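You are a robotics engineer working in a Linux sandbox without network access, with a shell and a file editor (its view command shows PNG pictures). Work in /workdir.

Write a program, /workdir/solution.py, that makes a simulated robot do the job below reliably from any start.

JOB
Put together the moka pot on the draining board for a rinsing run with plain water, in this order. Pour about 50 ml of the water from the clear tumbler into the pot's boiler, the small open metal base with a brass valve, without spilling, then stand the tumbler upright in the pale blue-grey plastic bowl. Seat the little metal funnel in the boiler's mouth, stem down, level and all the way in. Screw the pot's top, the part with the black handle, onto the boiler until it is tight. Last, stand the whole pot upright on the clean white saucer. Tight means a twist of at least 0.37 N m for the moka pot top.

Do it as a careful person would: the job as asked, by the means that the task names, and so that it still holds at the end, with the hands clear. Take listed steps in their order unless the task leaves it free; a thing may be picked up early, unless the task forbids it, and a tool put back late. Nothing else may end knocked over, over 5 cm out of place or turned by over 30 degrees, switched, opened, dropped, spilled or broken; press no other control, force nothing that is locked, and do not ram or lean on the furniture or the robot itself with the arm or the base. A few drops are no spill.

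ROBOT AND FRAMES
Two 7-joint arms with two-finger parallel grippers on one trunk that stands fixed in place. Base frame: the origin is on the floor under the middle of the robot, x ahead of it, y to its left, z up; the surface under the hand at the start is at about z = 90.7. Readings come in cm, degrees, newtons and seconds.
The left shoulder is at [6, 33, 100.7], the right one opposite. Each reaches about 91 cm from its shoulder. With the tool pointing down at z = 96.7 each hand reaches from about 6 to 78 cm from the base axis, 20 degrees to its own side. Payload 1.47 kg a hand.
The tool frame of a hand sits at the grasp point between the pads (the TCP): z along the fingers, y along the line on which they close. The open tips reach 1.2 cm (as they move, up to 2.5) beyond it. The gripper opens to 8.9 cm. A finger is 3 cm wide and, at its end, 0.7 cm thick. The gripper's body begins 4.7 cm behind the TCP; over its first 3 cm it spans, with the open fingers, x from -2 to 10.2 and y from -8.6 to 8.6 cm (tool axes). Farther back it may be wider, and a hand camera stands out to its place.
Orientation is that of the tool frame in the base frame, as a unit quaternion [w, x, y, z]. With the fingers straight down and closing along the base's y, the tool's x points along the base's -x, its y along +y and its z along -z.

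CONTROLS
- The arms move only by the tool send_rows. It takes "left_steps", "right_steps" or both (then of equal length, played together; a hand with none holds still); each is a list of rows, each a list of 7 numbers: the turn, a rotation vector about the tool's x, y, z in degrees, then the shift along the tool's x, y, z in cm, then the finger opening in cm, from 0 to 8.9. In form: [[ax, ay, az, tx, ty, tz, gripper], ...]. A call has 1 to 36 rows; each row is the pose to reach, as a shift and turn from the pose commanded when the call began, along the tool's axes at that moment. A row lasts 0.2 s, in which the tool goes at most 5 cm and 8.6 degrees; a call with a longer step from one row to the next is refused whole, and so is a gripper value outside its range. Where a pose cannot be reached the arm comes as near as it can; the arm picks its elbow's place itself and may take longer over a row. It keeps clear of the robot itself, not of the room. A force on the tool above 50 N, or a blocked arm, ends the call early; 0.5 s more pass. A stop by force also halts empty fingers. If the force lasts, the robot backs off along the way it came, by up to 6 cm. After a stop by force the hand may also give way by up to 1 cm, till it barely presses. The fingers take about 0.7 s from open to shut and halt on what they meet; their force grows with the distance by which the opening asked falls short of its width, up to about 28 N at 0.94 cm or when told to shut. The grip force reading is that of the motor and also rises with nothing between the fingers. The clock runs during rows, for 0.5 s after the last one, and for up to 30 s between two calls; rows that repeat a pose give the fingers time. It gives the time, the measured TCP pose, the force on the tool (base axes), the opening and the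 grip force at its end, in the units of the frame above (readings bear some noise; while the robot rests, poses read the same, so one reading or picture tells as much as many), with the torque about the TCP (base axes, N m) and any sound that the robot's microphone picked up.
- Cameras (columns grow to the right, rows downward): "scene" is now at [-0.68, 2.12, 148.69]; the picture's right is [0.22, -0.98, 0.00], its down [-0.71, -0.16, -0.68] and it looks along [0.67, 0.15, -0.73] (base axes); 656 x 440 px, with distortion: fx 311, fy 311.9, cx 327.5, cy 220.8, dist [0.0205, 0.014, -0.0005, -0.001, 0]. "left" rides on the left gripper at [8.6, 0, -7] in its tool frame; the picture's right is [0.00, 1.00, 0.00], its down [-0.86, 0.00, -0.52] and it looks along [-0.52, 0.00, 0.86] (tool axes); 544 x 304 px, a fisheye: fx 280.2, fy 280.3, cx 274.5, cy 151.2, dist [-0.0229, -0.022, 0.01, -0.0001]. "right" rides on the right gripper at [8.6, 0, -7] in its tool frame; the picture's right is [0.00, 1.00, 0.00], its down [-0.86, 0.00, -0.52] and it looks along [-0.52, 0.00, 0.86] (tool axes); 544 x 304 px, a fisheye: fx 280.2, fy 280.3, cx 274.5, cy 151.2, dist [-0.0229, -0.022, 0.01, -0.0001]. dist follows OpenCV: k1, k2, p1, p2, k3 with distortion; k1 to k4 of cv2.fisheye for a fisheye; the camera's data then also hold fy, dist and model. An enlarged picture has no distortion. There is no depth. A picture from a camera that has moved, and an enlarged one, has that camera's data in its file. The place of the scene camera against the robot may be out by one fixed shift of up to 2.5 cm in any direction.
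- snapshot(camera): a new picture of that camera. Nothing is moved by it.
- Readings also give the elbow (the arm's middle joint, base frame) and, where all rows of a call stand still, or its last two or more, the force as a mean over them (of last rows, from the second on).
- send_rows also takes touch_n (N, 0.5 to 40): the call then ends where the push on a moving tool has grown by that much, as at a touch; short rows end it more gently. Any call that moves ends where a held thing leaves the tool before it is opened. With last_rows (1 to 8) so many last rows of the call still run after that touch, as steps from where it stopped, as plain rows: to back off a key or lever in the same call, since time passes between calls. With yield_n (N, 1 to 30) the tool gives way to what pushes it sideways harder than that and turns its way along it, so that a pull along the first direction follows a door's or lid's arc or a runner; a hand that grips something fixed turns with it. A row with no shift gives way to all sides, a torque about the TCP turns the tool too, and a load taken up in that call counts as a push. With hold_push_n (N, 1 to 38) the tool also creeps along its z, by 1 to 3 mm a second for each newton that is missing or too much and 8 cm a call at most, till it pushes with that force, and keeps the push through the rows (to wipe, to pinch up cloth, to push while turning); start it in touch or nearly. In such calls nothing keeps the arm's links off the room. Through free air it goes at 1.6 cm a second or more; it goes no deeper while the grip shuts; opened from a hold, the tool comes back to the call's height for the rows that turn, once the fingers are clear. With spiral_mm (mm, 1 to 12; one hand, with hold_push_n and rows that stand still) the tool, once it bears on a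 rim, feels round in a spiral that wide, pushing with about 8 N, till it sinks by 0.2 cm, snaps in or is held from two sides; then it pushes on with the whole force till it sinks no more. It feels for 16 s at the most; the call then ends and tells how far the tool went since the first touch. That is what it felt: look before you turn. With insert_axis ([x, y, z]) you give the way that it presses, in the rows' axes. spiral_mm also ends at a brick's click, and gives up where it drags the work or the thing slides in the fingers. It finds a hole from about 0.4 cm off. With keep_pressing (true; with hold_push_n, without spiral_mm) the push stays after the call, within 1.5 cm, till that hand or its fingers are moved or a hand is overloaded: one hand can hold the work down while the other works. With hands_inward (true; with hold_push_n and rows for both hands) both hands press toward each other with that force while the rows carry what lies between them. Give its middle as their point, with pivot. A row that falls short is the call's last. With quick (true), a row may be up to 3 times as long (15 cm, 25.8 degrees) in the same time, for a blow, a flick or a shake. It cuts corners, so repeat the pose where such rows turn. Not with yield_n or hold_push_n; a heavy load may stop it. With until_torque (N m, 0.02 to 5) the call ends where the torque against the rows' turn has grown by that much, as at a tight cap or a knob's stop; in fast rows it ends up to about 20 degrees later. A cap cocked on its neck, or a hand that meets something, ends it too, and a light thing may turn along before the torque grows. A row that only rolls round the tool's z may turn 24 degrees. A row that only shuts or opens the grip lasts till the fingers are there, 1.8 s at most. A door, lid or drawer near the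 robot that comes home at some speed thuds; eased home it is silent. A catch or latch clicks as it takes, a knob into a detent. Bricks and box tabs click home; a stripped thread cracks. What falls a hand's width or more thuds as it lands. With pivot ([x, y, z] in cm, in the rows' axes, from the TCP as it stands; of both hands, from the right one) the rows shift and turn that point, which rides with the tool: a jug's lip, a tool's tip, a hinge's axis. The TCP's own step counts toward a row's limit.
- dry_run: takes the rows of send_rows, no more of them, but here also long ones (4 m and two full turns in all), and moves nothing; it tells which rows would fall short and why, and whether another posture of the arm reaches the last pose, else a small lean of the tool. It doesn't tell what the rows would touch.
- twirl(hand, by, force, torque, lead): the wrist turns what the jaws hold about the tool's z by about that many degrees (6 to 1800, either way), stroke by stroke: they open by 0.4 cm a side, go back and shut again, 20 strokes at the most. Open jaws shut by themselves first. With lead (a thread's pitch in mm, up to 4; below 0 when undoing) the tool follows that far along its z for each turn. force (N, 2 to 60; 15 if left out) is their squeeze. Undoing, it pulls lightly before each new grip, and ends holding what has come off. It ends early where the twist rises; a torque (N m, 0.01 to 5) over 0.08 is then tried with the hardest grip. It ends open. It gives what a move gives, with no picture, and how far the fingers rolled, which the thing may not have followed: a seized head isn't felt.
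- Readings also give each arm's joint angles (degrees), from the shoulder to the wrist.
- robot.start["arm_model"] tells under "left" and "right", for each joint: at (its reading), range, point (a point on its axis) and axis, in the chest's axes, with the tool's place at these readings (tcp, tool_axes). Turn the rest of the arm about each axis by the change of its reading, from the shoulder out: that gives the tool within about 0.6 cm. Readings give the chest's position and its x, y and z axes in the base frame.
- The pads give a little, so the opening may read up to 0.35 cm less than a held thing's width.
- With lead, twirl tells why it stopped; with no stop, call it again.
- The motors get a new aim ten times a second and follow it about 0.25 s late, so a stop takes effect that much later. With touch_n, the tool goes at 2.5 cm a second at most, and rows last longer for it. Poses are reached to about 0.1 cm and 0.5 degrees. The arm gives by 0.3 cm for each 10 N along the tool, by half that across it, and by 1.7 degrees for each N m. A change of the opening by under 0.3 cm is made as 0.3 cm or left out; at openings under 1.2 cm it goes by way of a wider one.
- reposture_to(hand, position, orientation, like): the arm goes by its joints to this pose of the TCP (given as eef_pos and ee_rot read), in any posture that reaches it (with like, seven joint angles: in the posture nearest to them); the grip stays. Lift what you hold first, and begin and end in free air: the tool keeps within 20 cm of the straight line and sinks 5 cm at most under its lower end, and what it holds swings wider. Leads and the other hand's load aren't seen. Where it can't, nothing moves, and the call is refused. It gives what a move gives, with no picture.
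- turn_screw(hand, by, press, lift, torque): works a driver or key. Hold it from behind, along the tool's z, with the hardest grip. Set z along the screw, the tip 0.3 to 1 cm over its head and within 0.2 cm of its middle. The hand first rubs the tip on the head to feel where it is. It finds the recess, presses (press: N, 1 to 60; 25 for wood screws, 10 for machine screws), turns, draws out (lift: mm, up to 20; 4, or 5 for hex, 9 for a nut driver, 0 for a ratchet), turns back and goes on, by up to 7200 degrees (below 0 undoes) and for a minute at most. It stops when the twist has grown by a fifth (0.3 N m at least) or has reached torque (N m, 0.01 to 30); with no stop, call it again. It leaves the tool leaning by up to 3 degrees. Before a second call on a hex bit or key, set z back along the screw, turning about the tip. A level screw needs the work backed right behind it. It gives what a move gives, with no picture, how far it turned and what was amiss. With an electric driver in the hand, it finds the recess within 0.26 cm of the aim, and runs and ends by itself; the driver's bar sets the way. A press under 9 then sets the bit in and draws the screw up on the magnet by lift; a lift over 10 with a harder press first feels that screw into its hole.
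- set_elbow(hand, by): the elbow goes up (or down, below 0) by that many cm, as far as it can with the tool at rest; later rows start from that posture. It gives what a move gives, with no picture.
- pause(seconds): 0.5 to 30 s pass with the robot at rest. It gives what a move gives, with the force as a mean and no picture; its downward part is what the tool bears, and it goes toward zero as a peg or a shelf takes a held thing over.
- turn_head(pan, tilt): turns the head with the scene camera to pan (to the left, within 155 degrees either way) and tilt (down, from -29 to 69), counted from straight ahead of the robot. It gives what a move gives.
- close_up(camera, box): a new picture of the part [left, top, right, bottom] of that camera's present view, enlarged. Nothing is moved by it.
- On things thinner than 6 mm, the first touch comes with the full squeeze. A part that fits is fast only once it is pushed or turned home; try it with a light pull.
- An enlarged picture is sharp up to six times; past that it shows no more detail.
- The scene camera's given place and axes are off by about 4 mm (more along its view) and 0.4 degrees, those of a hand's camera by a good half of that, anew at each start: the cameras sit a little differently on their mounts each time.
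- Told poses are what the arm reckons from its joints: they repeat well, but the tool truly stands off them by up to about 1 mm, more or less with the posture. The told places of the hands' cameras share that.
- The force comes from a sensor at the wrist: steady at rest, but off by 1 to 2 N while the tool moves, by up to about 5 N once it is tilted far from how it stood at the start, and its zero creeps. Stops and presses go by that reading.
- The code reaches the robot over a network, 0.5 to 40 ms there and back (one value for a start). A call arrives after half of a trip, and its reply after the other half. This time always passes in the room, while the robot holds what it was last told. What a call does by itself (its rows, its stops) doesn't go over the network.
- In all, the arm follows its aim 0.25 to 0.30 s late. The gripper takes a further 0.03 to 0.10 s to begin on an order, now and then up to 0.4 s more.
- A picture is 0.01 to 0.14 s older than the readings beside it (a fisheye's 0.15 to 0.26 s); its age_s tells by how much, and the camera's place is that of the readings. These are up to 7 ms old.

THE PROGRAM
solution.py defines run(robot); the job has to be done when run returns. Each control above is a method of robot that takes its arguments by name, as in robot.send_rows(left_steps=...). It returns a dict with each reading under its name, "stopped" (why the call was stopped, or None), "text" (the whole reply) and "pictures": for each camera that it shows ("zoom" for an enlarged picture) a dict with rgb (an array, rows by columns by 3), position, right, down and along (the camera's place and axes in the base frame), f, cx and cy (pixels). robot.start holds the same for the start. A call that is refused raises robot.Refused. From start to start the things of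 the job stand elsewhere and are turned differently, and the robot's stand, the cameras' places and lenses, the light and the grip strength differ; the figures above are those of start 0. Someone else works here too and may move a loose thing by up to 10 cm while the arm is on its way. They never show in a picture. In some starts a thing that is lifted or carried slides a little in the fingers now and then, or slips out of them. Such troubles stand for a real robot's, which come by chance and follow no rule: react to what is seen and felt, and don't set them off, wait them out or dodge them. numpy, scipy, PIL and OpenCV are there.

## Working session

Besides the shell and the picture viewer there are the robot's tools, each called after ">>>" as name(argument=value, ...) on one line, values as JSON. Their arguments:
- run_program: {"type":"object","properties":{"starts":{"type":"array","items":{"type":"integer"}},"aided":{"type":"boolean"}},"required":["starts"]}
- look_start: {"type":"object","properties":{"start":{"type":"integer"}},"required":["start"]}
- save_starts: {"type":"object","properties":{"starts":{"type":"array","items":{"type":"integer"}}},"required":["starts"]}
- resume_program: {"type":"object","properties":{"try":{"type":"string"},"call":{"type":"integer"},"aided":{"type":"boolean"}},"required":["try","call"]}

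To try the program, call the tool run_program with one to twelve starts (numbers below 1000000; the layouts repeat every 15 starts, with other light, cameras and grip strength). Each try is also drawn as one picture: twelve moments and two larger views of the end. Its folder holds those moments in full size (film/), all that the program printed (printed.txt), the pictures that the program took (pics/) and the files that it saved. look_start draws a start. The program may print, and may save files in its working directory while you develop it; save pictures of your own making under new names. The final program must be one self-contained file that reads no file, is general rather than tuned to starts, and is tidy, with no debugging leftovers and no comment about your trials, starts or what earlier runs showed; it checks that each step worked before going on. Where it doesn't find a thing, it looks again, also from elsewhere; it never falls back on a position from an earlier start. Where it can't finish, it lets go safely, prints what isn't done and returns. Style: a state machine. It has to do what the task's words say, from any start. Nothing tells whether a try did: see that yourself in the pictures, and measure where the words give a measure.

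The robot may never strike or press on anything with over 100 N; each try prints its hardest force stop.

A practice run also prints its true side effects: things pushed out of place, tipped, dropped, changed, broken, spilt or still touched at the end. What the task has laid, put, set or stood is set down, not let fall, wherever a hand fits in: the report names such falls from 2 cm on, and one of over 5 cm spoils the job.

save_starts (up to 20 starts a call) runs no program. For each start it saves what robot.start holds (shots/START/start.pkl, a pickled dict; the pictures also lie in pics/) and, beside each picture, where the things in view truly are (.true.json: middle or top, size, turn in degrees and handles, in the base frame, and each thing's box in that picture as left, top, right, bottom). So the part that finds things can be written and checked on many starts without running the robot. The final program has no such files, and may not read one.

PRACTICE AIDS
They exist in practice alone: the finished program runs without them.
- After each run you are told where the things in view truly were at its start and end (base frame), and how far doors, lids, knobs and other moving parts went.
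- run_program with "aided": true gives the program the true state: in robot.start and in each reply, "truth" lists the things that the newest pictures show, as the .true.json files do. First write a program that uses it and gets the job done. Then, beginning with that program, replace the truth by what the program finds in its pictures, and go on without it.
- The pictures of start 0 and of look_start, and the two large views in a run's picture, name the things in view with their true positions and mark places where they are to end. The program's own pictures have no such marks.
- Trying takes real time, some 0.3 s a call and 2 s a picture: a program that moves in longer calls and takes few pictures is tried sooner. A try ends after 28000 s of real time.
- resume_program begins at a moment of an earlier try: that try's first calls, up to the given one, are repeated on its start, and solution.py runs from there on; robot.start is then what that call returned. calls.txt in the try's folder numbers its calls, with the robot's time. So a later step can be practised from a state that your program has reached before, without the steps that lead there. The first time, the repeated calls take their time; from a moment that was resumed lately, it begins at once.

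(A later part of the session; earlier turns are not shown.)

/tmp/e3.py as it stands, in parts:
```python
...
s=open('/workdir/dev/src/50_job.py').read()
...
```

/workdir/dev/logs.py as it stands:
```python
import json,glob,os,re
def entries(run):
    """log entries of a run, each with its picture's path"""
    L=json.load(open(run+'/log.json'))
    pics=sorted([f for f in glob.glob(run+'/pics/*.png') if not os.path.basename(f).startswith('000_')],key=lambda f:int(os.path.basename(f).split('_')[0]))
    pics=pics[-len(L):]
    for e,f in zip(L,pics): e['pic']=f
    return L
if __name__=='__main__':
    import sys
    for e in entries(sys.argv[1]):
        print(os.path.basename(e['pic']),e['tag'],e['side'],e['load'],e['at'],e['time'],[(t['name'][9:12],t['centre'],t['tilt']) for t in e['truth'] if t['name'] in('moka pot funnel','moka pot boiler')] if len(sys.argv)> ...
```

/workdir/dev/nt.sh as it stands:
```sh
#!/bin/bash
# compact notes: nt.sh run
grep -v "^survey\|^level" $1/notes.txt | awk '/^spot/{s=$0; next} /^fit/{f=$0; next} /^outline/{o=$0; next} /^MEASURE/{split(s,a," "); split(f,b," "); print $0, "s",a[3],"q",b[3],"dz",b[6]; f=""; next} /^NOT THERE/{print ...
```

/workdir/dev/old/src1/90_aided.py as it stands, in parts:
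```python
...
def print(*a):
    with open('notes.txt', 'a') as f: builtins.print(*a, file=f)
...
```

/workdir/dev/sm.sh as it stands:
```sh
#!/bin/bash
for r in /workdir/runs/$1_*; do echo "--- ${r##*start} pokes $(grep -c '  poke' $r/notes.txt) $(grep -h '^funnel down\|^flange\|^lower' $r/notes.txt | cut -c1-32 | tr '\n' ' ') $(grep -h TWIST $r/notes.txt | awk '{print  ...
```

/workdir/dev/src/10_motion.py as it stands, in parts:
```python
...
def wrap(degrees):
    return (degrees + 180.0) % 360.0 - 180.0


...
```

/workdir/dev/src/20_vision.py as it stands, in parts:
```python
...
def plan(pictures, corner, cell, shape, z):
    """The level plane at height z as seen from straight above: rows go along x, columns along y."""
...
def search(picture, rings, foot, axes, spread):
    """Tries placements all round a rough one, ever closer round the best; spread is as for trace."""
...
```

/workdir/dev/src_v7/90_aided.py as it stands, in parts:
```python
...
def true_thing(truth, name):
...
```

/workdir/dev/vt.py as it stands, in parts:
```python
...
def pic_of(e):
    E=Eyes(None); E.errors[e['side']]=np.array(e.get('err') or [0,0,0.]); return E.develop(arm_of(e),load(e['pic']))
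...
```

```bash
cd /workdir/dev; bash sm.sh 040 7
```

```text
--- 87 pokes 3 lower tumbler 0.01 lower tumbler 0.42 funnel down [0.22 0.04 0.62] flange -0.08 lower pot 0.32  13:0.52
POUR -73.42 full 91.7 first 49.2 last 68.9 poured 51.3 level 64.4 up 63.2 None
--- 88 pokes 3 lower tumbler -0.05 lower tumbler 0.14 funnel down [0.93 -0.04 1.16] flange 0.06 lower pot 0.08  14:0.55
POUR -94.27 full 80.9 first 51.4 last 74.9 poured 56.3 level 66.1 up 66.0 None
--- 89 pokes 0  
SHIFT boiler left 0.00 [50.18 -14.84 90.68] [45.02 0.30 90.57]
TROUBLE the left arm fell short
--- 90 pokes 3 lower tumbler 0.06 lower tumbler 0.01 funnel down [0.23 -0.06 0.81] flange 0.05 lower pot 0.57  13:0.52
POUR -76.79 full 82.0 first 51.2 last 74.6 poured 37.5 level 63.7 up 64.3 None
POUR -76.79 full 82.0 first 60.0 last 75.3 poured 51.0 level 64.0 up 66.4 None
--- 91 pokes 3 lower tumbler 0.04 lower tumbler -0.06 lower tumbler 0.90 funnel down [0.00 0.00 0.60] flange 0.06 lower pot 0.21  15:0.95
POUR -70.59 full 98.6 first 47.8 last 69.9 poured -135.5 level 22.8 up 66.0 None
TROUBLE send_rows was refused: row 31 steps farther than a row can; nothing moved
--- 92 pokes 3 lower boiler 0.07 lower tumbler -0.10 lower tumbler 0.11 funnel down [0.25 -0.05 1.05] flange 0.01 lower pot 0.31  17:0.55
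SHIFT boiler left 0.00 [53.82 17.50 90.44] [42.63 5.18 90.53]
POUR -82.11 full 102.0 first 47.2 last 69.1 poured 47.6 level 63.4 up 66.0 None
--- 93 pokes 3 lower tumbler -0.00 lower tumbler 0.11 funnel down [-0.00 -0.01 0.60] flange -0.02 lower pot 0.04  13:0.54
POUR -112.10 full 104.2 first 46.7 last 66.2 poured 46.1 level 63.0 up 63.7 None
--- 94 pokes 3 lower tumbler 0.02 lower tumbler -0.06 funnel down [0.19 -0.03 0.73] flange -0.04 lower pot 0.21  17:0.59
POUR -82.88 full 88.9 first 49.8 last 72.6 poured 47.2 level 63.4 up 64.1 None
--- 95 pokes 3 lower tumbler 0.08 lower tumbler 0.71 funnel down [0.18 -0.01 0.81] flange 0.05 lower pot 0.18  15:0.55
POUR -76.62 full 101.1 first 47.3 last 69.3 poured 49.6 level 64.1 up 66.2 None
--- 96 pokes 3 lower tumbler 0.35 lower tumbler 0.17 funnel down [0.02 -0.00 0.71] flange -0.04 lower pot 0.18  16:0.61
POUR -74.17 full 95.3 first 48.5 last 70.8 poured 48.3 level 63.8 up 66.3 None
--- 97 pokes 3 lower tumbler -0.09 lower tumbler -0.08 funnel down [0.23 0.02 0.78] flange -0.01 lower pot 0.43  16:0.59
POUR -69.35 full 87.1 first 50.1 last 73.0 poured 47.5 level 63.3 up 66.0 None
--- 99 pokes 3 lower boiler 0.60 lower tumbler -0.03 lower tumbler 0.11 funnel down [1.01 -0.03 0.83] flange 0.02 lower pot 0.47  16:0.58
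SHIFT boiler left 0.00 [60.82 13.02 90.47] [47.12 -2.86 90.59]
   MOVED boiler [60.92 13.18 90.47] [68.40 11.80 90.47] hand left [60.83 13.16 101.57] t 76.10
TROUBLE the boiler has been moved
SHIFT boiler left 0.00 [60.92 13.18 90.47] [47.12 -2.86 90.59]
   MOVED boiler [60.92 13.18 90.47] [68.40 11.80 90.47] hand left [57.66 14.37 105.55] t 84.70
TROUBLE the boiler is not where it was
SHIFT boiler left 0.00 [68.10 11.76 90.48] [46.84 -2.72 90.59]
```

```bash
cd /workdir/dev; bash nt.sh /workdir/runs/040_start91 170 | sed -n '/== take_tumbler/,$p' | grep -v "^MEASURE\|^==.*run_thread" | cut -c1-150; grep "^level" /workdir/runs/040_start91/notes.txt; bash nt.sh /workdir/runs/040_start89 170 | sed -n '/== clear_way/,$p' | head -12;  bash nt.sh /workdir/runs/040_start99 170 | grep "TROUBLE\|POUR\|SHIFT\|   !"
```

```text
== take_tumbler 72.70 call 53
HAND lifted tumbler [0.01 -0.02 -0.13] tilt 1 exp 0 w 7.32 t 94.80 call 71
== pour 94.80 call 71
held tumbler q [0.49 0.48] low [-0.01 0.04 -0.08] turn [-0.02 -1.21 0.05]
held tumbler q [0.07 0.20] low [0.38 0.01 -0.37] turn [-0.13 -7.52 0.26]
HAND ready tumbler [-2.22 0.04 0.46] tilt 58 exp 48 w 7.52 t 112.10 call 82
HAND poured tumbler [-2.20 0.03 0.46] tilt 58 exp 48 w 7.52 t 121.20 call 87
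held tumbler q [0.06 0.12] low [0.09 0.03 -0.31] turn [-0.39 -12.01 0.82]
POUR -70.59 full 98.6 first 47.8 last 69.9 poured -135.5 level 22.8 up 66.0 None
== pour 128.90 call 92
held tumbler q [0.04 0.21] low [-0.17 0.04 -0.37] turn [0.12 -16.37 -0.35]
held tumbler q [0.06 0.61] low [-1.89 0.02 -1.26] turn [-0.07 5.56 0.19]
HAND ready tumbler [-0.09 0.08 -0.31] tilt 18 exp 17 w 7.52 t 139.20 call 103
TROUBLE send_rows was refused: row 31 steps farther than a row can; nothing moved
== recover 140.30 call 109
== clear_way 144.40 call 111
held tumbler q [0.62 0.62] low [-0.07 0.03 -0.05] turn [0.02 0.67 -0.06]
HAND hover tumbler [-0.01 0.05 -0.37] tilt 2 exp 0 w 7.52 t 157.90 call 122
lower tumbler 0.04
== take_tumbler 171.30 call 130
HAND lifted tumbler [0.03 0.06 -0.11] tilt 0 exp 0 w 7.40 t 193.80 call 151
== pour 193.80 call 151
held tumbler q [0.51 0.51] low [-0.01 0.02 -0.12] turn [0.05 -0.99 -0.11]
== stow_tumbler 196.40 call 154
held tumbler q [0.51 0.57] low [0.06 0.02 -0.18] turn [-0.01 1.01 0.02]
HAND hover tumbler [-0.05 0.07 -0.36] tilt 0 exp 0 w 7.40 t 206.50 call 166
lower tumbler -0.06
HAND lifted tumbler [-0.00 -0.01 -0.07] tilt 0 exp 0 w 7.75 t 234.50 call 190
held tumbler q [0.23 0.25] low [-0.20 0.04 -0.53] turn [4.05 2.60 -1.08]
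HAND hover tumbler [0.08 -0.10 0.59] tilt 3 exp 0 w 7.75 t 247.20 call 202
lower tumbler 0.90
== take_funnel 258.90 call 213
HAND lifted funnel [0.04 0.07 0.00] tilt 1 exp 0 w 4.72 t 277.00 call 229
== seat_funnel 277.00 call 229
held funnel q [0.22 0.70] low [0.06 -0.01 -0.45] turn [0.20 -0.34 0.00]
HAND hover funnel [0.03 -0.06 0.02] tilt 0 exp 0 w 4.72 t 286.70 call 240
  poke [0.00 0.00 0.60] 4.72
  poke [0.00 0.00 0.60] 4.72
  poke [0.00 0.00 0.60] 4.72
funnel down [0.00 0.00 0.60]
== press_funnel 298.90 call 246
flange 0.06
== take_top 320.40 call 262
HAND lifted top [0.16 -0.00 -0.01] tilt 0 exp 0 w 6.96 t 339.20 call 282
== set_top 339.20 call 282
held top q [0.58 0.57] low [0.18 0.03 -0.02] turn [-0.39 -1.33 -0.00]
HAND hover top [0.05 0.06 -0.04] tilt 0 exp 0 w 6.96 t 358.00 call 296
top short 1.45
stroke 108.06 1.43 0.07 [1.40 -2.70 10.20]
stroke 108.06 1.33 0.09 [-2.20 -0.20 10.20]
stroke 108.06 0.46 0.05 [0.50 0.50 10.50]
HAND stroke top [0.07 0.09 0.00] tilt 2 exp 1 w 6.96 t 371.90 call 301
stroke 108.15 -0.07 0.06 [0.00 -1.70 11.20]
stroke 108.15 -0.16 0.11 [1.40 -0.60 11.60]
stroke 108.15 -0.15 0.11 [-0.40 -1.10 12.10]
HAND stroke top [0.17 -0.02 -0.38] tilt 0 exp 0 w 6.96 t 397.60 call 317
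stroke 84.06 -0.01 0.07 [0.00 0.90 10.70]
stroke 84.06 -0.13 0.15 [1.40 0.20 12.10]
stroke 84.06 -0.08 0.09 [0.60 -2.00 13.10]
HAND stroke top [0.07 -0.03 -0.33] tilt 0 exp 1 w 6.96 t 421.80 call 334
stroke 108.12 -0.08 0.07 [0.40 0.00 11.40]
stroke 108.12 -0.19 0.11 [1.00 -0.80 11.50]
stroke 108.12 -0.11 0.07 [1.10 -1.10 11.80]
HAND stroke top [0.08 0.01 -0.42] tilt 0 exp 0 w 6.96 t 447.50 call 350
HAND lifted top [0.08 -0.04 -0.42] tilt 1 exp 0 w 6.96 t 450.70 call 353
pot weight 3.09
== tighten 453.80 call 355
held pot q [0.34 0.42] low [0.13 0.00 0.34] turn [0.31 -0.20 -0.00]
HAND hover top [-0.11 -0.00 -0.05] tilt 1 exp 0 w 6.96 t 471.00 call 366
TWIST 6.84 7:0.38 10:0.24 15:0.95
== serve 489.30 call 377
held pot q [0.34 0.26] low [-0.05 0.05 -0.12] turn [0.69 -0.77 -0.00]
HAND hover top [-0.10 0.03 -0.01] tilt 1 exp 0 w 6.96 t 503.20 call 391
lower pot 0.21
level 0.28 3.87
level 0.13 7.32
level 0.11 7.35
level 0.23 1.53
== clear_way 70.70 call 50
SHIFT boiler left 0.00 [50.18 -14.84 90.68] [45.02 0.30 90.57]
TROUBLE the left arm fell short
== recover 74.90 call 55
TROUBLE the left arm fell short
== recover 77.10 call 60
TROUBLE the left arm fell short
== recover 79.10 call 65
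TROUBLE the left arm fell short
== recover 81.10 call 70
TROUBLE the left arm fell short
== recover 83.20 call 75
SHIFT boiler left 0.00 [60.82 13.02 90.47] [47.12 -2.86 90.59]
TROUBLE the boiler has been moved
SHIFT boiler left 0.00 [60.92 13.18 90.47] [47.12 -2.86 90.59]
TROUBLE the boiler is not where it was
SHIFT boiler left 0.00 [68.10 11.76 90.48] [46.84 -2.72 90.59]
POUR -55.77 full 88.9 first 49.8 last 72.2 poured 49.6 level 63.9 up 65.7 None
```

```bash
cd /workdir/runs; cat > /tmp/t1.py <<'E'
import glob,re
for r in sorted(glob.glob('/workdir/runs/02[46]_*')+glob.glob('/workdir/runs/030_*')+glob.glob('/workdir/runs/037_*')+glob.glob('/workdir/runs/04*')):
    try: L=open(r+'/notes.txt').read().split('\n')
    except: continue
    w=None
    for i,l in enumerate(L):
        if l.startswith('HAND lifted tumbler'): w=float(re.search(r' w (\S+)',l)[1])
        if l.startswith('HAND ready'):
            h=[x for x in L[max(0,i-6):i] if x.startswith('held')]
            m=re.search(r'\[(\S+) (\S+) (\S+)\] tilt (\d+) expected (\d+) w (\S+)',l)
            p=next((x for x in L[i:i+9] if x.startswith('POUR')),''); hp=next((x for x in L[i:i+3] if x.startswith('HAND poured')),'')
            m2=re.search(r'\[(\S+) (\S+) (\S+)\] tilt (\d+) expected (\d+) w (\S+)',hp)
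            q=[re.search(r'q \[(\S+) (\S+)\].*turn \[\S+ (\S+)',x).groups() for x in h[-2:] if 'q [' in x and 'turn' in x]
            pp=re.search(r'poured (\S+)',p)
            print(r[-11:].replace('_start','/'),*['%.2f/%+.0f'%(max(float(a),float(b)),float(c)) for a,b,c in q],'e',m[1],m[3],'%+d'%(int(m[4])-int(m[5])),'dw %.2f'%(float(m[6])-w),'|',m2 and '%s %+d'%(m2[1],int(m2[4])-int(m2[5])),pp and pp[1])
E
python3 /tmp/t1.py
```

```text
024/46 e 0.13 0.09 +0 dw 0.00 | 0.13 +0 50.0
024/47 e 0.02 -0.01 +0 dw 0.00 | 0.06 -1 49.4
024/48 e 0.06 0.10 -1 dw 0.00 | 0.01 +0 47.8
024/49 e 0.02 0.12 +0 dw 0.00 | 0.08 +0 50.2
024/50 e 0.14 0.08 -1 dw 0.00 | 0.12 -1 49.0
024/51 e 0.09 0.11 -1 dw 0.00 | 0.08 -1 49.3
024/52 e 0.14 0.10 -1 dw 0.00 | 0.12 +0 49.0
024/53 e 0.07 0.02 -1 dw 0.00 | 0.03 +0 51.6
024/55 e 0.03 0.08 +0 dw 0.00 | -0.00 +0 49.1
024/58 e 0.23 0.48 +0 dw -0.07 | 0.55 -3 41.8
024/58 e 0.95 0.94 -5 dw -0.10 | None None
024/59 e 0.08 0.16 +0 dw 0.00 | 0.08 -1 50.6
026/60 0.46/-0 0.47/+1 e 0.10 -0.33 -1 dw 0.00 | None 46.2
026/61 0.47/+1 0.46/+0 e 0.10 -0.07 +0 dw 0.00 | None 7.2
026/61 0.42/-0 0.43/+0 e 0.13 -0.01 -3 dw -0.04 | None 51.4
026/62 0.44/+1 0.43/+0 e 0.04 -0.13 -3 dw -0.04 | None 35.7
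026/62 0.41/+0 0.39/+1 e -0.04 -0.19 -1 dw -0.04 | None 51.3
026/63 0.42/-1 0.40/+0 e 0.00 -0.20 -1 dw 0.00 | None 21.8
026/63 0.39/-0 0.38/+10 e -0.05 -0.21 +0 dw -0.02 | None 40.8
026/63 0.45/-0 0.45/+0 e -0.07 -0.15 -1 dw -0.02 | None 49.6
026/64 0.42/-1 0.41/-1 e 0.16 -0.03 -3 dw -0.03 | None 35.1
026/64 0.42/-1 0.38/-1 e 0.17 -0.03 -3 dw -0.03 | None 51.3
026/65 0.42/+1 0.41/+2 e -0.13 -0.25 +0 dw -0.03 | None 44.0
026/65 0.41/-1 0.40/+0 e -0.08 -0.13 -3 dw -0.03 | None 47.9
026/66 0.41/+1 0.42/+1 e -0.06 -0.14 -1 dw 0.00 | None 11.8
026/66 0.34/+1 0.38/+2 e -0.07 -0.17 -1 dw -0.04 | None 48.3
026/67 0.42/+0 0.42/+1 e 0.15 -0.21 +0 dw 0.00 | None 48.7
026/68 0.47/+1 0.45/+2 e 0.00 -0.12 -2 dw 0.00 | None 40.4
026/68 0.47/-0 0.46/+1 e -0.10 -0.17 -1 dw -0.03 | None 45.3
026/69 0.49/-1 0.45/+1 e 0.11 -0.12 +0 dw 0.00 | None 5.5
026/69 0.47/+0 0.46/+0 e 0.04 -0.11 -1 dw 0.00 | None 7.9
026/69 0.47/-0 0.46/+0 e 0.06 -0.10 -2 dw 0.00 | None 8.4
026/69 0.46/-1 0.44/+0 e 0.11 0.01 -2 dw 0.00 | None 9.0
026/70 0.46/+1 0.44/+1 e 0.01 -0.13 +0 dw 0.00 | None 49.5
026/71 0.44/-0 0.44/+2 e 0.05 -0.12 -3 dw 0.00 | None 42.6
026/71 0.42/-1 0.40/-1 e 0.06 -0.09 -3 dw 0.00 | None 52.1
030/69 0.61/-1 0.53/-1 e 0.07 0.02 -2 dw -0.12 | None 38.6
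030/69 0.61/-0 0.53/-0 e -0.08 -0.16 +1 dw -0.12 | None 48.4
030/72 0.52/-0 0.41/+3 e 0.01 -0.09 -3 dw 0.00 | None 35.5
030/72 0.49/-0 0.47/+1 e -0.10 -0.27 +0 dw 0.00 | None 50.2
030/73 0.54/-1 0.53/+0 e 0.10 -0.13 +0 dw -0.08 | None 48.8
030/74 0.66/-1 0.55/-2 e 0.03 -0.02 -1 dw 0.00 | None 50.6
037/75 0.55/-2 0.42/-2 e 0.09 -0.16 +0 dw 0.00 | None 49.5
037/76 0.53/-1 0.44/+0 e 0.07 -0.19 -1 dw 0.00 | None 47.7
037/77 0.52/-1 0.41/-1 e 0.10 -0.03 +0 dw 0.00 | None 49.0
037/78 0.54/-0 0.44/-0 e 0.04 -0.17 +0 dw 0.00 | None 50.5
037/79 0.51/-0 0.41/-0 e -0.04 -0.17 +0 dw 0.00 | None 47.0
037/80 0.60/-1 0.52/-1 e 0.08 -0.06 -1 dw 0.00 | None 47.9
037/81 0.53/+1 0.46/+1 e 0.06 -0.17 +0 dw 0.00 | None 47.4
037/82 0.44/-2 0.42/+3 e -0.05 -0.00 -3 dw 0.00 | None 34.8
037/82 0.49/-0 0.40/-0 e 0.00 -0.18 +0 dw 0.00 | None 52.1
037/83 0.59/-2 0.39/-3 e -0.11 -0.31 +3 dw 0.00 | None 59.1
037/84 0.56/-1 0.50/+0 e -0.08 -0.26 +0 dw 0.00 | None 49.2
037/85 0.54/-1 0.45/-1 e 0.16 0.04 +0 dw 0.00 | None 50.4
037/86 0.55/-1 0.44/-1 e -0.04 -0.14 +0 dw 0.00 | None 51.7
040/87 0.64/-2 0.45/-3 e 0.11 -0.17 +3 dw 0.00 | None 51.3
040/88 0.49/+0 0.49/+0 e -0.08 -0.11 +2 dw -0.12 | None 56.3
040/90 0.51/-0 0.44/+3 e 0.02 -0.09 -3 dw 0.00 | None 37.5
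040/90 0.50/-0 0.47/+2 e -0.07 -0.24 -1 dw 0.00 | None 51.0
040/91 0.49/-1 0.20/-8 e -2.22 0.46 +10 dw 0.20 | None -135.5
040/91 0.21/-16 0.61/+6 e -0.09 -0.31 +1 dw 0.20 | None None
040/92 0.58/-1 0.49/-1 e 0.14 -0.06 +0 dw 0.00 | None 47.6
040/93 0.61/-2 0.49/-0 e -0.05 -0.31 +2 dw 0.00 | None 46.1
040/94 0.65/-2 0.54/-2 e 0.06 -0.04 -1 dw 0.00 | None 47.2
040/95 0.53/-1 0.46/-2 e 0.03 -0.08 +0 dw 0.00 | None 49.6
040/96 0.54/-2 0.42/+0 e -0.13 -0.25 +0 dw 0.00 | None 48.3
040/97 0.46/-1 0.45/+0 e -0.01 -0.23 +0 dw 0.00 | None 47.5
040/99 0.49/-1 0.44/-0 e -0.10 -0.20 +0 dw 0.00 | None 49.6
```

```bash
cd /workdir/runs; cat > /tmp/t2.py <<'E'
exec(open('/workdir/dev/vt.py').read())
for r in ('040_start91','040_start90','040_start92','037_start76'):
    print(r)
    for e in entries('/workdir/runs/'+r):
        T={t['name']:t for t in e['truth'] or []}
        if e['tag'] in('stroke','pot side','sight pot','hover') and 'moka pot lid' in T and 'moka pot boiler' in T and e['n']>270:
            l,b=T['moka pot lid'],T['moka pot boiler']; t=T.get('moka pot top',{})
            print('  ',e['tag'],e['n'],np.array(l['centre'])-b['centre'],'tilt',t.get('tilt'),b['tilt'],'yaw',t.get('yaw'),b['yaw'], t and wrap(t['yaw']-b['yaw']))
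E
python3 /tmp/t2.py; grep -h TWIST 040_*/notes.txt; grep -h "^stroke" 040_start9[02]/notes.txt | awk '{printf "%s/%s ",$4,$5}'; python3 - <<'E'
import json
for l in open('/workdir/runs/040_start91/calls.jsonl'):
    d=json.loads(l)
    if 366<d['n']<377: print(d['n'],d['c'],d.get('right_torque'),d.get('left_torque'),d.get('right_contact_force'),d.get('left_contact_force'),d.get('left_opening'),d.get('right_opening'))
E
```

```text
040_start91
   hover 296 [ 0.1  0.1 12.4] tilt 0 0 yaw 35.0 28.0 7.0
   stroke 301 [ 0.2 -0.2  9.7] tilt 2 2 yaw 71.0 6.0 65.0
   stroke 317 [0.  0.  9.7] tilt 0 0 yaw 107.0 159.0 -52.0
   stroke 334 [0.  0.1 9.7] tilt 0 0 yaw -144.0 -92.0 -52.0
   stroke 350 [0.  0.1 9.7] tilt 0 0 yaw -109.0 -55.0 -54.0
   hover 366 [-0.2  0.1  9.7] tilt 1 1 yaw -15.0 38.0 -53.0
   pot side 367 [-0.2  0.1  9.7] tilt 1 1 yaw -15.0 38.0 -53.0
   hover 391 [ 0.1 -0.2  9.7] tilt 1 1 yaw 18.0 74.0 -56.0
   sight pot 401 [-0.1  0.1  9.7] tilt 0 0 yaw 18.0 74.0 -56.0
040_start90
   hover 277 [-0.1  0.  12.4] tilt 1 0 yaw -4.0 147.0 -151.0
   stroke 282 [-0.1  0.   9.6] tilt 0 0 yaw 31.0 116.0 -85.0
   stroke 298 [0.  0.1 9.5] tilt 0 0 yaw 68.0 15.0 53.0
   stroke 314 [0.  0.1 9.5] tilt 0 0 yaw 104.0 51.0 53.0
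   hover 333 [-0.2 -0.2  9.5] tilt 2 2 yaw -89.0 -142.0 53.0
   pot side 334 [-0.2 -0.2  9.5] tilt 2 2 yaw -89.0 -142.0 53.0
   hover 356 [-0.1  0.   9.4] tilt 1 1 yaw -132.0 -173.0 41.0
   sight pot 367 [0.  0.1 9.4] tilt 0 0 yaw -132.0 -173.0 41.0
040_start92
   stroke 277 [0.  0.1 9.5] tilt 0 0 yaw 100.0 -141.0 -119.0
   stroke 293 [0.1 0.1 9.5] tilt 0 0 yaw -152.0 -32.0 -120.0
   stroke 310 [0.  0.1 9.5] tilt 0 0 yaw -116.0 4.0 -120.0
   hover 326 [-0.2  0.1  9.4] tilt 1 1 yaw -15.0 105.0 -120.0
   pot side 327 [-0.2  0.1  9.4] tilt 1 1 yaw -15.0 105.0 -120.0
   hover 356 [-0.2  0.   9.4] tilt 1 1 yaw 0.0 136.0 -136.0
   sight pot 366 [0.  0.  9.5] tilt 0 0 yaw 1.0 136.0 -135.0
037_start76
   stroke 281 [-0.1  0.1  9.4] tilt 0 0 yaw -145.0 13.0 -158.0
   hover 297 [-0.2  0.2  9.4] tilt 1 1 yaw -51.0 107.0 -158.0
   pot side 298 [-0.2  0.2  9.4] tilt 1 1 yaw -51.0 107.0 -158.0
   hover 321 [-0.2  0.1  9.5] tilt 2 2 yaw -17.0 156.0 -173.0
   sight pot 330 [0.  0.  9.5] tilt 0 0 yaw -18.0 155.0 -173.0
TWIST 6.84 7:0.38 10:0.45 13:0.52
TWIST 6.80 7:0.40 11:0.48 14:0.55
TWIST 6.84 7:0.32 10:0.46 13:0.52
TWIST 6.84 7:0.38 10:0.24 15:0.95
TWIST 6.84 7:0.32 11:0.45 14:0.51 17:0.55
TWIST 6.85 7:0.32 11:0.43 13:0.54
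TWIST 6.77 7:0.33 11:0.46 14:0.52 17:0.59
TWIST 6.84 7:0.36 10:0.42 13:0.47 15:0.55
TWIST 6.80 7:0.41 10:0.46 13:0.50 16:0.61
TWIST 6.85 7:0.36 10:0.44 13:0.52 16:0.59
TWIST 6.83 7:0.38 10:0.45 13:0.47 16:0.58
0.36/0.04 0.28/0.05 0.20/0.06 -0.08/0.06 -0.15/0.07 -0.22/0.13 -0.07/0.12 -0.24/0.11 -0.28/0.13 0.25/0.07 0.20/0.07 0.13/0.08 -0.07/0.08 -0.15/0.11 -0.18/0.14 0.00/0.13 -0.01/0.14 -0.04/0.12 -0.03/0.15 -0.08/0.18 -0.07/0.14 367 snapshot None None None None None None
368 send_rows [0.0, 0.06, -0.02] [0.2, 0.06, 0.57] [0.3, -0.1, -3.1] [-3.1, -3.0, 1.1] 8.88 6.96
369 send_rows [0.09, -0.06, 0.0] [0.1, 0.12, 0.55] [0.5, -0.3, -4.2] [-3.4, -2.8, 1.4] 6.84 6.96
370 send_rows [-0.12, 0.43, 0.39] [1.0, 0.33, 0.23] [-1.9, -1.5, 7.1] [0.4, -4.5, 0.9] 6.8 6.96
371 send_rows [0.24, -0.27, 0.21] [-1.04, -0.03, 0.31] [-1.6, 1.1, -12.8] [-2.9, -1.8, 1.5] 6.72 6.96
372 send_rows [0.05, 0.1, 0.94] [0.02, -0.12, -0.38] [0.9, -0.2, -4.7] [-4.2, -2.7, 1.7] 6.72 6.96
373 send_rows [-0.01, 0.03, -0.02] [0.19, 0.05, 0.58] [0.1, -0.1, -3.1] [-3.2, -3.1, 1.1] 8.88 6.96
374 send_rows [0.03, 0.02, -0.02] [0.2, 0.04, 0.57] [0.0, -0.2, -3.0] [-3.1, -2.9, 1.1] 8.88 6.96
375 send_rows [0.01, 0.06, -0.01] [0.23, 0.06, 0.57] [0.3, -0.2, -3.0] [-3.0, -3.2, 1.3] 8.88 6.96
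376 send_rows [0.0, 0.06, -0.02] [0.07, 0.06, -0.01] [0.4, -0.1, -3.2] [0.4, -0.4, -0.2] 8.88 6.96
```

```bash
cd /workdir/runs; cat > /tmp/t3.py <<'E'
exec(open('/workdir/dev/vt.py').read())
import re
for r in sorted(glob.glob('/workdir/runs/02[46]_*')+glob.glob('/workdir/runs/030_*')+glob.glob('/workdir/runs/037_*')+glob.glob('/workdir/runs/04*')):
    try: L=open(r+'/notes.txt').read().split('\n')
    except: continue
    I=[i for i,l in enumerate(L) if l.startswith('top short')]
    if not I: continue
    i=I[0]; st=[l.split() for l in L[i:] if l.startswith('stroke')]
    out=[]; off=None
    for e in entries(r):
        T={t['name']:t for t in e['truth'] or []}
        if 'moka pot lid' in T and 'moka pot boiler' in T:
            d=np.array(T['moka pot lid']['centre'])-T['moka pot boiler']['centre']
            if e['tag']=='hover' and 12<d[2]<13 and off is None: off=d[:2]
            if e['tag'] in('stroke','sight pot'): out.append('%.1f'%d[2])
    print(r[-11:].replace('_start','/'),off,L[i].split()[2],'|',*[s[-5] if s[-3].startswith('[') else '?' for s in st[:4]],'|',*out)
E
python3 /tmp/t3.py
```

```text
024/46 None [0.04 | 10.83] 10.75] 10.66] 10.45] | 9.6 9.4 9.4 9.5
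024/47 None [0.02 | 10.78] 10.76] 10.73] 10.55] | 9.7 9.5 9.5 9.5
024/48 None [-0.00 | 10.78] 10.74] 10.67] 10.53] | 9.6 9.5 9.5 9.5
024/49 None [0.01 | 12.22] 12.20] 12.22] 10.42] | 10.9 9.6 9.5 9.5
024/50 None [0.03 | 10.86] 10.78] 10.70] 10.50] | 9.6 9.5 9.5 9.5
024/52 None [0.01 | 12.04] 11.98] 11.96] 8.08] | 10.7 -0.4 -0.4
024/53 None [0.03 | 10.82] 10.80] 10.71] 10.50] | 9.6 9.4
024/55 None [-0.04 | 10.90] 10.80] 10.72] 10.52] | 9.6 9.4 9.4 9.5
024/59 None [-0.00 | 10.87] 10.84] 10.79] 10.59] | 9.6 9.5 9.5 9.5
026/60 [-0.1  0. ] 0.37 | 0.28 0.25 0.18 -0.10 | 9.7 9.5 9.5 9.4
026/61 [0.  0.1] 0.32 | 0.23 0.18 0.08 -0.06 | 9.6 9.4 9.4 9.5
026/63 [-0.1  0.1] 0.30 | 0.24 0.18 0.07 -0.06 | 9.6 9.5 9.5 9.5
026/64 [-0.1 -0.1] 0.38 | 0.30 0.26 0.15 -0.06 | 9.7 9.5 9.5 9.5
026/65 [0.  0.2] 0.41 | 0.35 0.26 0.19 -0.10 | 9.6 9.5 9.5 9.5
026/66 [0.2 0.1] 0.58 | 0.55 0.44 0.35 -0.05 | 9.7 9.5 9.5 9.4
026/67 [-0.1  0.1] 0.36 | 0.25 0.18 0.12 -0.09 | 9.6 9.5 9.5 9.5
026/68 [-0.2  0. ] 0.01 | -0.07 -0.06 -0.17 0.01 | 9.6 9.4 9.4 9.5
026/70 [0.  0.2] 0.40 | 0.29 0.25 0.15 -0.12 | 9.6 9.4 9.4
026/71 [0.1 0.2] 0.31 | 0.24 0.20 0.08 -0.04 | 9.6 9.5 9.5 9.5
030/69 [-0.1  0.1] 0.31 | 0.22 0.15 0.08 -0.09 | 9.6 9.5 9.5 9.5 9.5
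030/72 [0. 0.] 0.32 | 0.22 0.19 0.10 -0.07 | 9.6 9.5 9.4 9.5
030/73 [0.  0.2] 0.34 | 0.24 0.20 0.17 -0.08 | 9.6 9.5 9.5 9.5
030/74 [0.  0.1] 0.36 | 0.27 0.21 0.15 -0.07 | 9.6 9.5 9.5 9.5
037/75 [-0.1  0. ] 0.38 | 0.29 0.25 0.13 -0.04 | 9.6 9.5 9.5 9.4
037/76 [-0.1  0.1] 0.37 | 0.26 0.23 0.10 -0.12 | 9.6 9.4 9.4 9.5
037/77 [-0.2  0.1] 0.35 | 0.23 0.18 0.08 -0.10 | 9.6 9.5 9.5 9.5
037/78 [-0.1  0. ] 0.33 | 0.19 0.16 0.07 -0.10 | 9.6 9.5 9.5 9.5
037/79 [0. 0.] 0.50 | 0.40 0.35 0.28 -0.07 | 9.7 9.5 9.5 9.5
037/80 [0.1 0.2] 0.45 | 0.35 0.26 0.19 -0.06 | 9.6 9.5 9.5 9.5
037/81 [-0.1  0. ] 0.36 | 0.30 0.22 0.15 -0.09 | 9.6 9.5 9.5 9.4
037/82 [-0.1  0.1] 0.32 | 0.26 0.19 0.11 -0.06 | 9.6 9.5 9.5 9.5
037/83 [0.  0.2] 0.27 | 0.20 0.13 0.01 -0.09 | 9.6 9.4 9.4 9.5
037/85 [-0.2  0. ] 0.35 | 0.22 0.18 0.12 -0.12 | 9.6 9.4 9.4 9.5
037/86 [-0.1  0.2] 0.33 | 0.24 0.14 0.10 -0.07 | 9.6 9.5 9.5 9.5
040/87 [-0.1  0.3] 0.45 | 0.40 0.40 0.31 -0.08 | 9.6 9.5 9.4 9.5
040/88 [0.1 0.1] 0.32 | 0.22 0.15 0.02 -0.11 | 9.6 9.5 9.5 9.5
040/90 [-0.1  0. ] 0.46 | 0.36 0.28 0.20 -0.08 | 9.6 9.5 9.5 9.4
040/91 [0.1 0.1] 1.45 | 1.43 1.33 0.46 -0.07 | 9.7 9.7 9.7 9.7 9.7
040/92 [0.1 0.1] 0.96 | 0.25 0.20 0.13 -0.07 | 9.6 9.5 9.5 9.5 9.5
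040/93 [0.  0.1] 0.42 | 0.30 0.23 0.14 -0.08 | 9.6 9.5 9.5 9.5
040/94 [-0.1  0.2] 0.41 | 0.24 0.26 0.19 -0.07 | 9.7 9.5 9.5 9.5
040/95 [-0.1  0.2] 0.99 | 0.27 0.17 0.02 -0.08 | 9.6 9.5 9.5 9.5 9.5
040/96 [-0.1  0.2] 0.29 | 0.21 0.17 0.05 -0.08 | 9.6 9.5 9.5 9.4
040/97 [-0.1  0.1] 0.31 | 0.23 0.18 0.10 -0.07 | 9.6 9.5 9.5 9.5
040/99 [0.  0.1] 0.84 | 0.20 0.15 0.06 -0.06 | 9.6 9.5 9.5 9.5 9.5
```

```bash
cd /workdir/runs; cat > /tmp/t4.py <<'E'
exec(open('/workdir/dev/vt.py').read())
ims=[]
for r in ('040_start91','040_start92'):
    E=entries('/workdir/runs/'+r)
    sel=[[e for e in E if e['tag']=='held' and e['load'] and e['load'][0]=='top'][0],[e for e in E if e['tag']=='stroke'][0],[e for e in E if e['tag']=='pot side'][0]]
    ims.append(np.hstack([cv2.resize(np.array(Image.open(e['pic']).convert('RGB'))[:,120:424],None,fx=1.6,fy=1.6) for e in sel]))
    for e in sel: print(r,e['n'],[(t['name'][9:],t['centre'],t['tilt'],t['yaw']) for t in e['truth'] if t['name'].startswith('moka pot')])
Image.fromarray(np.vstack(ims)).save('/tmp/o.png')
for l in open('/workdir/runs/040_start91/calls.jsonl'):
    d=json.loads(l)
    if 295<d['n']<303 and 'right_eef_pos' in d: print(d['n'],d['c'],d['o'],d['right_eef_pos'],d.get('right_torque'),d.get('right_contact_force'),d.get('stopped'))
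E
python3 /tmp/t4.py; sed -n '297,303p' 040_start91/calls.txt | cut -c1-300
```

```text
297 361.9 s send_rows
298 365.2 s send_rows
299 368.6 s send_rows
300 371.9 s send_rows
301 372.0 s snapshot
302 373.3 s send_rows
303 374.5 s send_rowsTraceback (most recent call last):
  File "/tmp/t4.py", line 7, in <module>
    for e in sel: print(r,e['n'],[(t['name'][9:],t['centre'],t['tilt'],t['yaw']) for t in e['truth'] if t['name'].startswith('moka pot')])
                                                             ~^^^^^^^^
KeyError: 'tilt'
```

View /tmp/o.png

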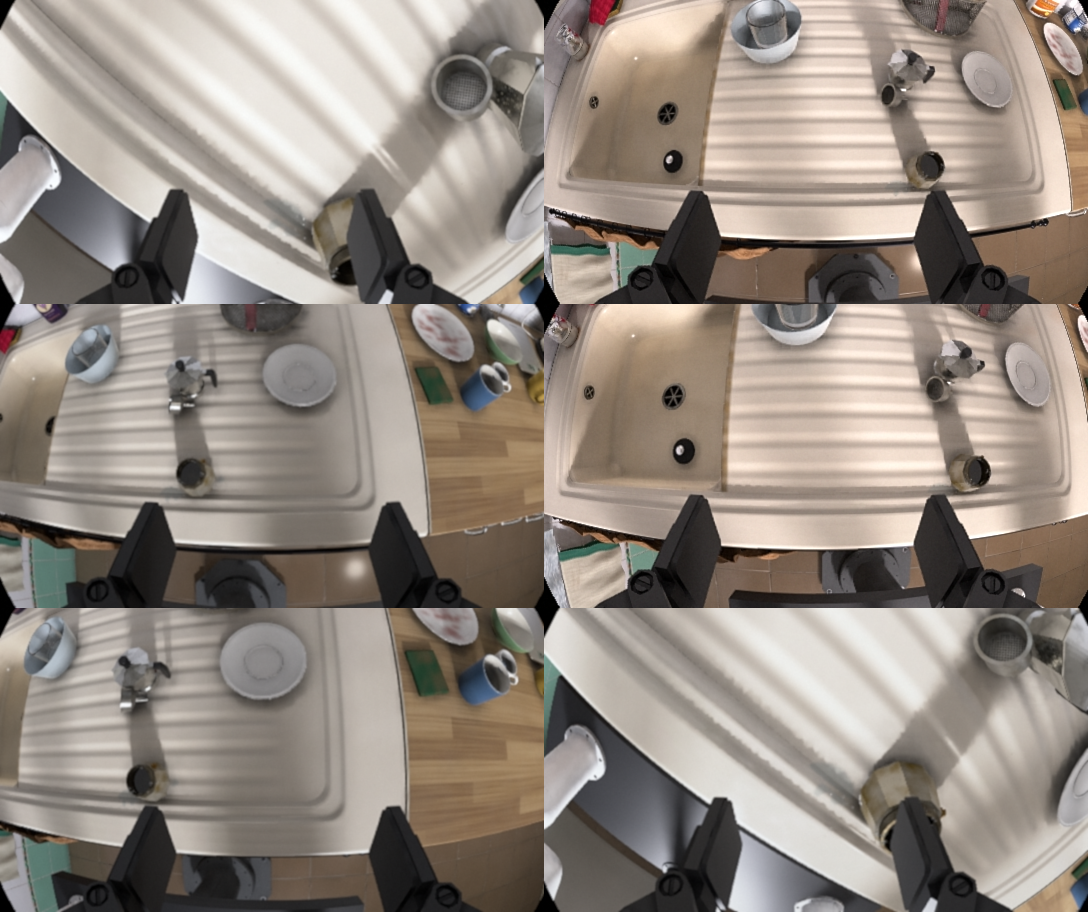

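```bash
cd /workdir/runs; sed -i "s/t\['tilt'\],t\['yaw'\])/t.get('tilt'),t.get('yaw'))/" /tmp/t4.py; python3 /tmp/t4.py
```

```text
040_start91 294 [('boiler', [42.3, 15.6, 93.3], 0, 28.0), ('funnel', [42.3, 15.7, 93.6], 0, -172.0), ('lid', [42.2, 15.6, 105.7], None, None), ('top', [43.2, 16.3, 101.4], 1, 35.0)]
040_start91 301 [('boiler', [42.2, 16.0, 93.4], 2, 6.0), ('funnel', [42.1, 16.0, 93.9], 5, 86.0), ('lid', [42.4, 15.8, 103.1], None, None), ('top', [42.7, 17.0, 98.9], 2, 71.0)]
040_start91 367 [('boiler', [46.1, -3.1, 111.1], 1, 38.0), ('funnel', [46.0, -3.6, 111.4], 12, 118.0), ('lid', [45.9, -3.0, 120.8], None, None), ('top', [47.2, -3.3, 116.6], 1, -15.0)]
040_start92 253 [('boiler', [42.9, 4.9, 93.3], 0, -19.0), ('funnel', [42.9, 4.9, 93.7], 0, 105.0), ('lid', [42.9, 5.0, 105.7], None, None), ('top', [44.0, 5.5, 101.5], 0, 28.0)]
040_start92 260 [('boiler', [43.1, 4.9, 93.3], 0, -27.0), ('funnel', [43.1, 4.9, 93.7], 0, 97.0), ('lid', [43.1, 5.0, 102.9], None, None), ('top', [43.7, 6.0, 98.7], 0, 64.0)]
040_start92 327 [('boiler', [46.0, -3.1, 111.4], 1, 105.0), ('funnel', [46.0, -3.0, 111.7], 1, -131.0), ('lid', [45.8, -3.0, 120.8], None, None), ('top', [47.0, -3.4, 116.6], 1, -15.0)]
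297 send_rows {'touch_n': 3.0} [42.45, 15.71, 102.47] [-0.05, 0.0, -0.01] [0.1, 0.3, 0.2] stopped in row 16 (right hand): the force on the tool changed by as much as was asked; the commanded pose now lies on the row's line, as far along as the tool got
298 send_rows {'hold_push_n': 12.0, 'until_torque': 0.35, 'keep_pressing': True} [42.57, 15.44, 102.45] [-0.26, 0.17, 0.07] [1.4, -2.7, 10.2] None
299 send_rows {'hold_push_n': 12.0, 'until_torque': 0.35, 'keep_pressing': True} [42.1, 15.8, 102.35] [0.21, -0.02, 0.09] [-2.2, -0.2, 10.2] None
300 send_rows {'hold_push_n': 12.0, 'until_torque': 0.35, 'keep_pressing': True} [42.43, 15.95, 101.48] [-0.25, -0.26, 0.05] [0.5, 0.5, 10.5] None
302 send_rows {} [42.32, 15.84, 100.79] [-0.02, -0.04, 0.0] [-0.6, 0.4, 3.1] None
```

View /tmp/o.png

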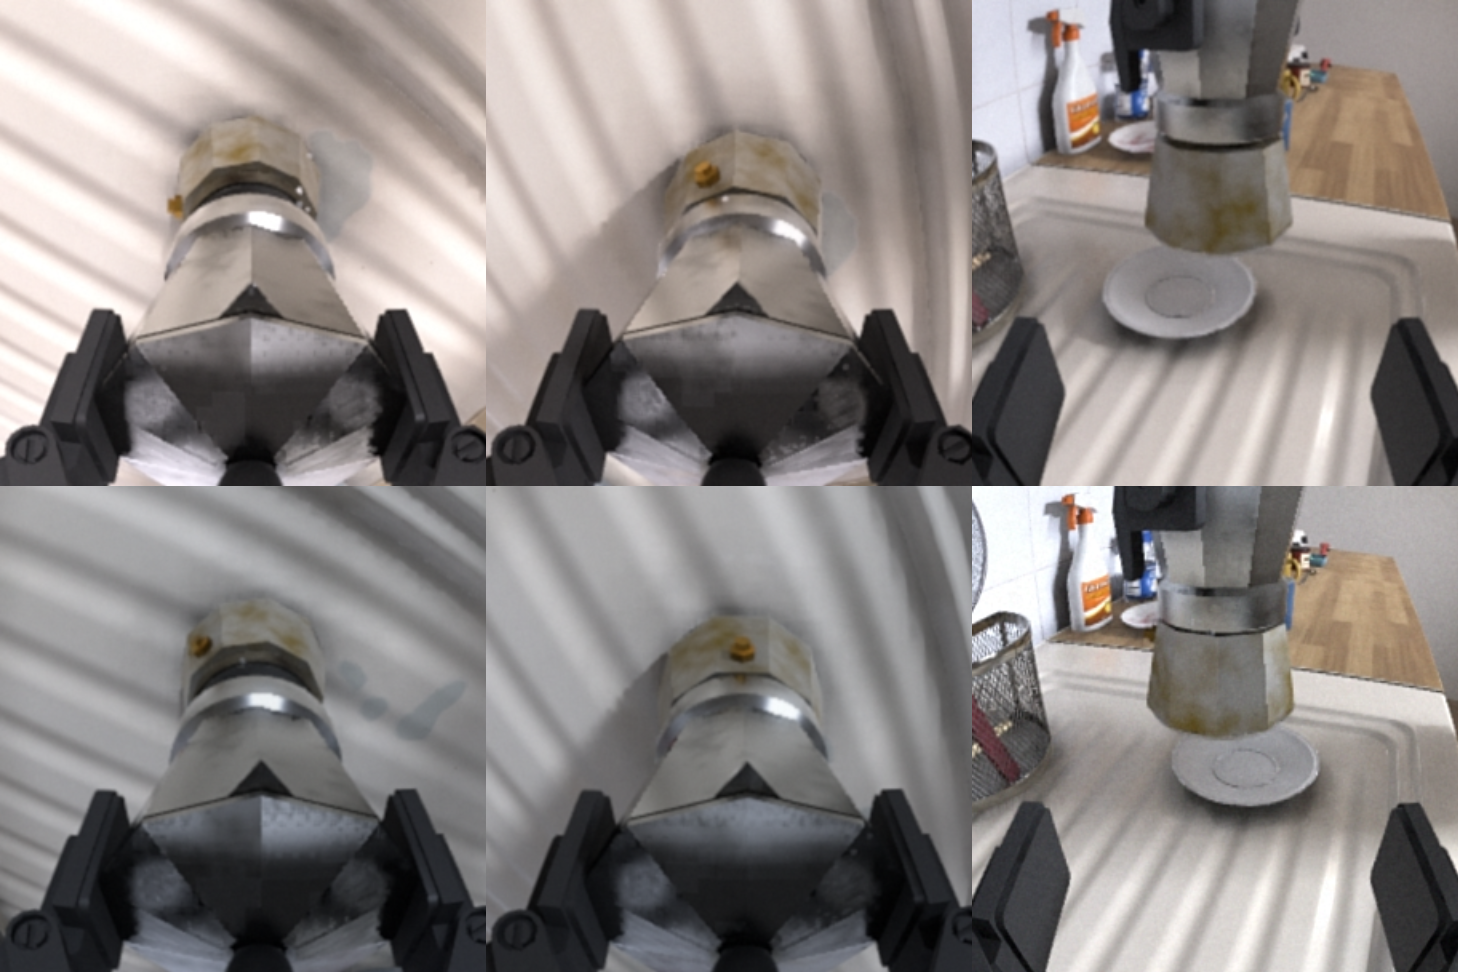

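```bash
cd /workdir/runs; cat > /tmp/t5.py <<'E'
exec(open('/workdir/dev/vt.py').read())
cols=[]
for r in ('040_start91','040_start92','040_start88','040_start90','040_start93','040_start95','040_start96','040_start87'):
    E=entries('/workdir/runs/'+r)
    a=[e for e in E if e['tag']=='sight boiler' and e['kind']=='snapshot']; np_=[e['n'] for e in E if e['tag']=='ready'][0]
    b=[e for e in E if e['tag']=='confirm boiler' and e['n']>np_][0]; c=[e for e in E if e['tag']=='sight base' and e['kind']=='snapshot'][0]
    d=[e for e in E if e['tag']=='pot side'][0]
    foot=true_thing(b['truth'],'boiler').foot; col=[]
    for e in ([e for e in a if e['n']<np_][-1],c,[e for e in E if e['tag']=='stroke'][1]):
        p=plan([pic_of(e)],foot[:2]-9,0.1,(180,180),foot[2]); col.append(np.nan_to_num(p-8).clip(0,255).astype(np.uint8)[::-1,::-1])
    cols.append(np.vstack(col))
Image.fromarray(np.hstack(cols)).save('/tmp/o.png')
E
python3 /tmp/t5.py; grep -il "spil" /workdir/runs/*/printed.txt /workdir/runs/*/*.txt 2>/dev/null | head; ls /workdir/runs/040_start91
```

```text
calls.jsonl
calls.txt
film
film.png
log.json
notes.txt
pics
printed.txt
solution.py
states.pkl
```

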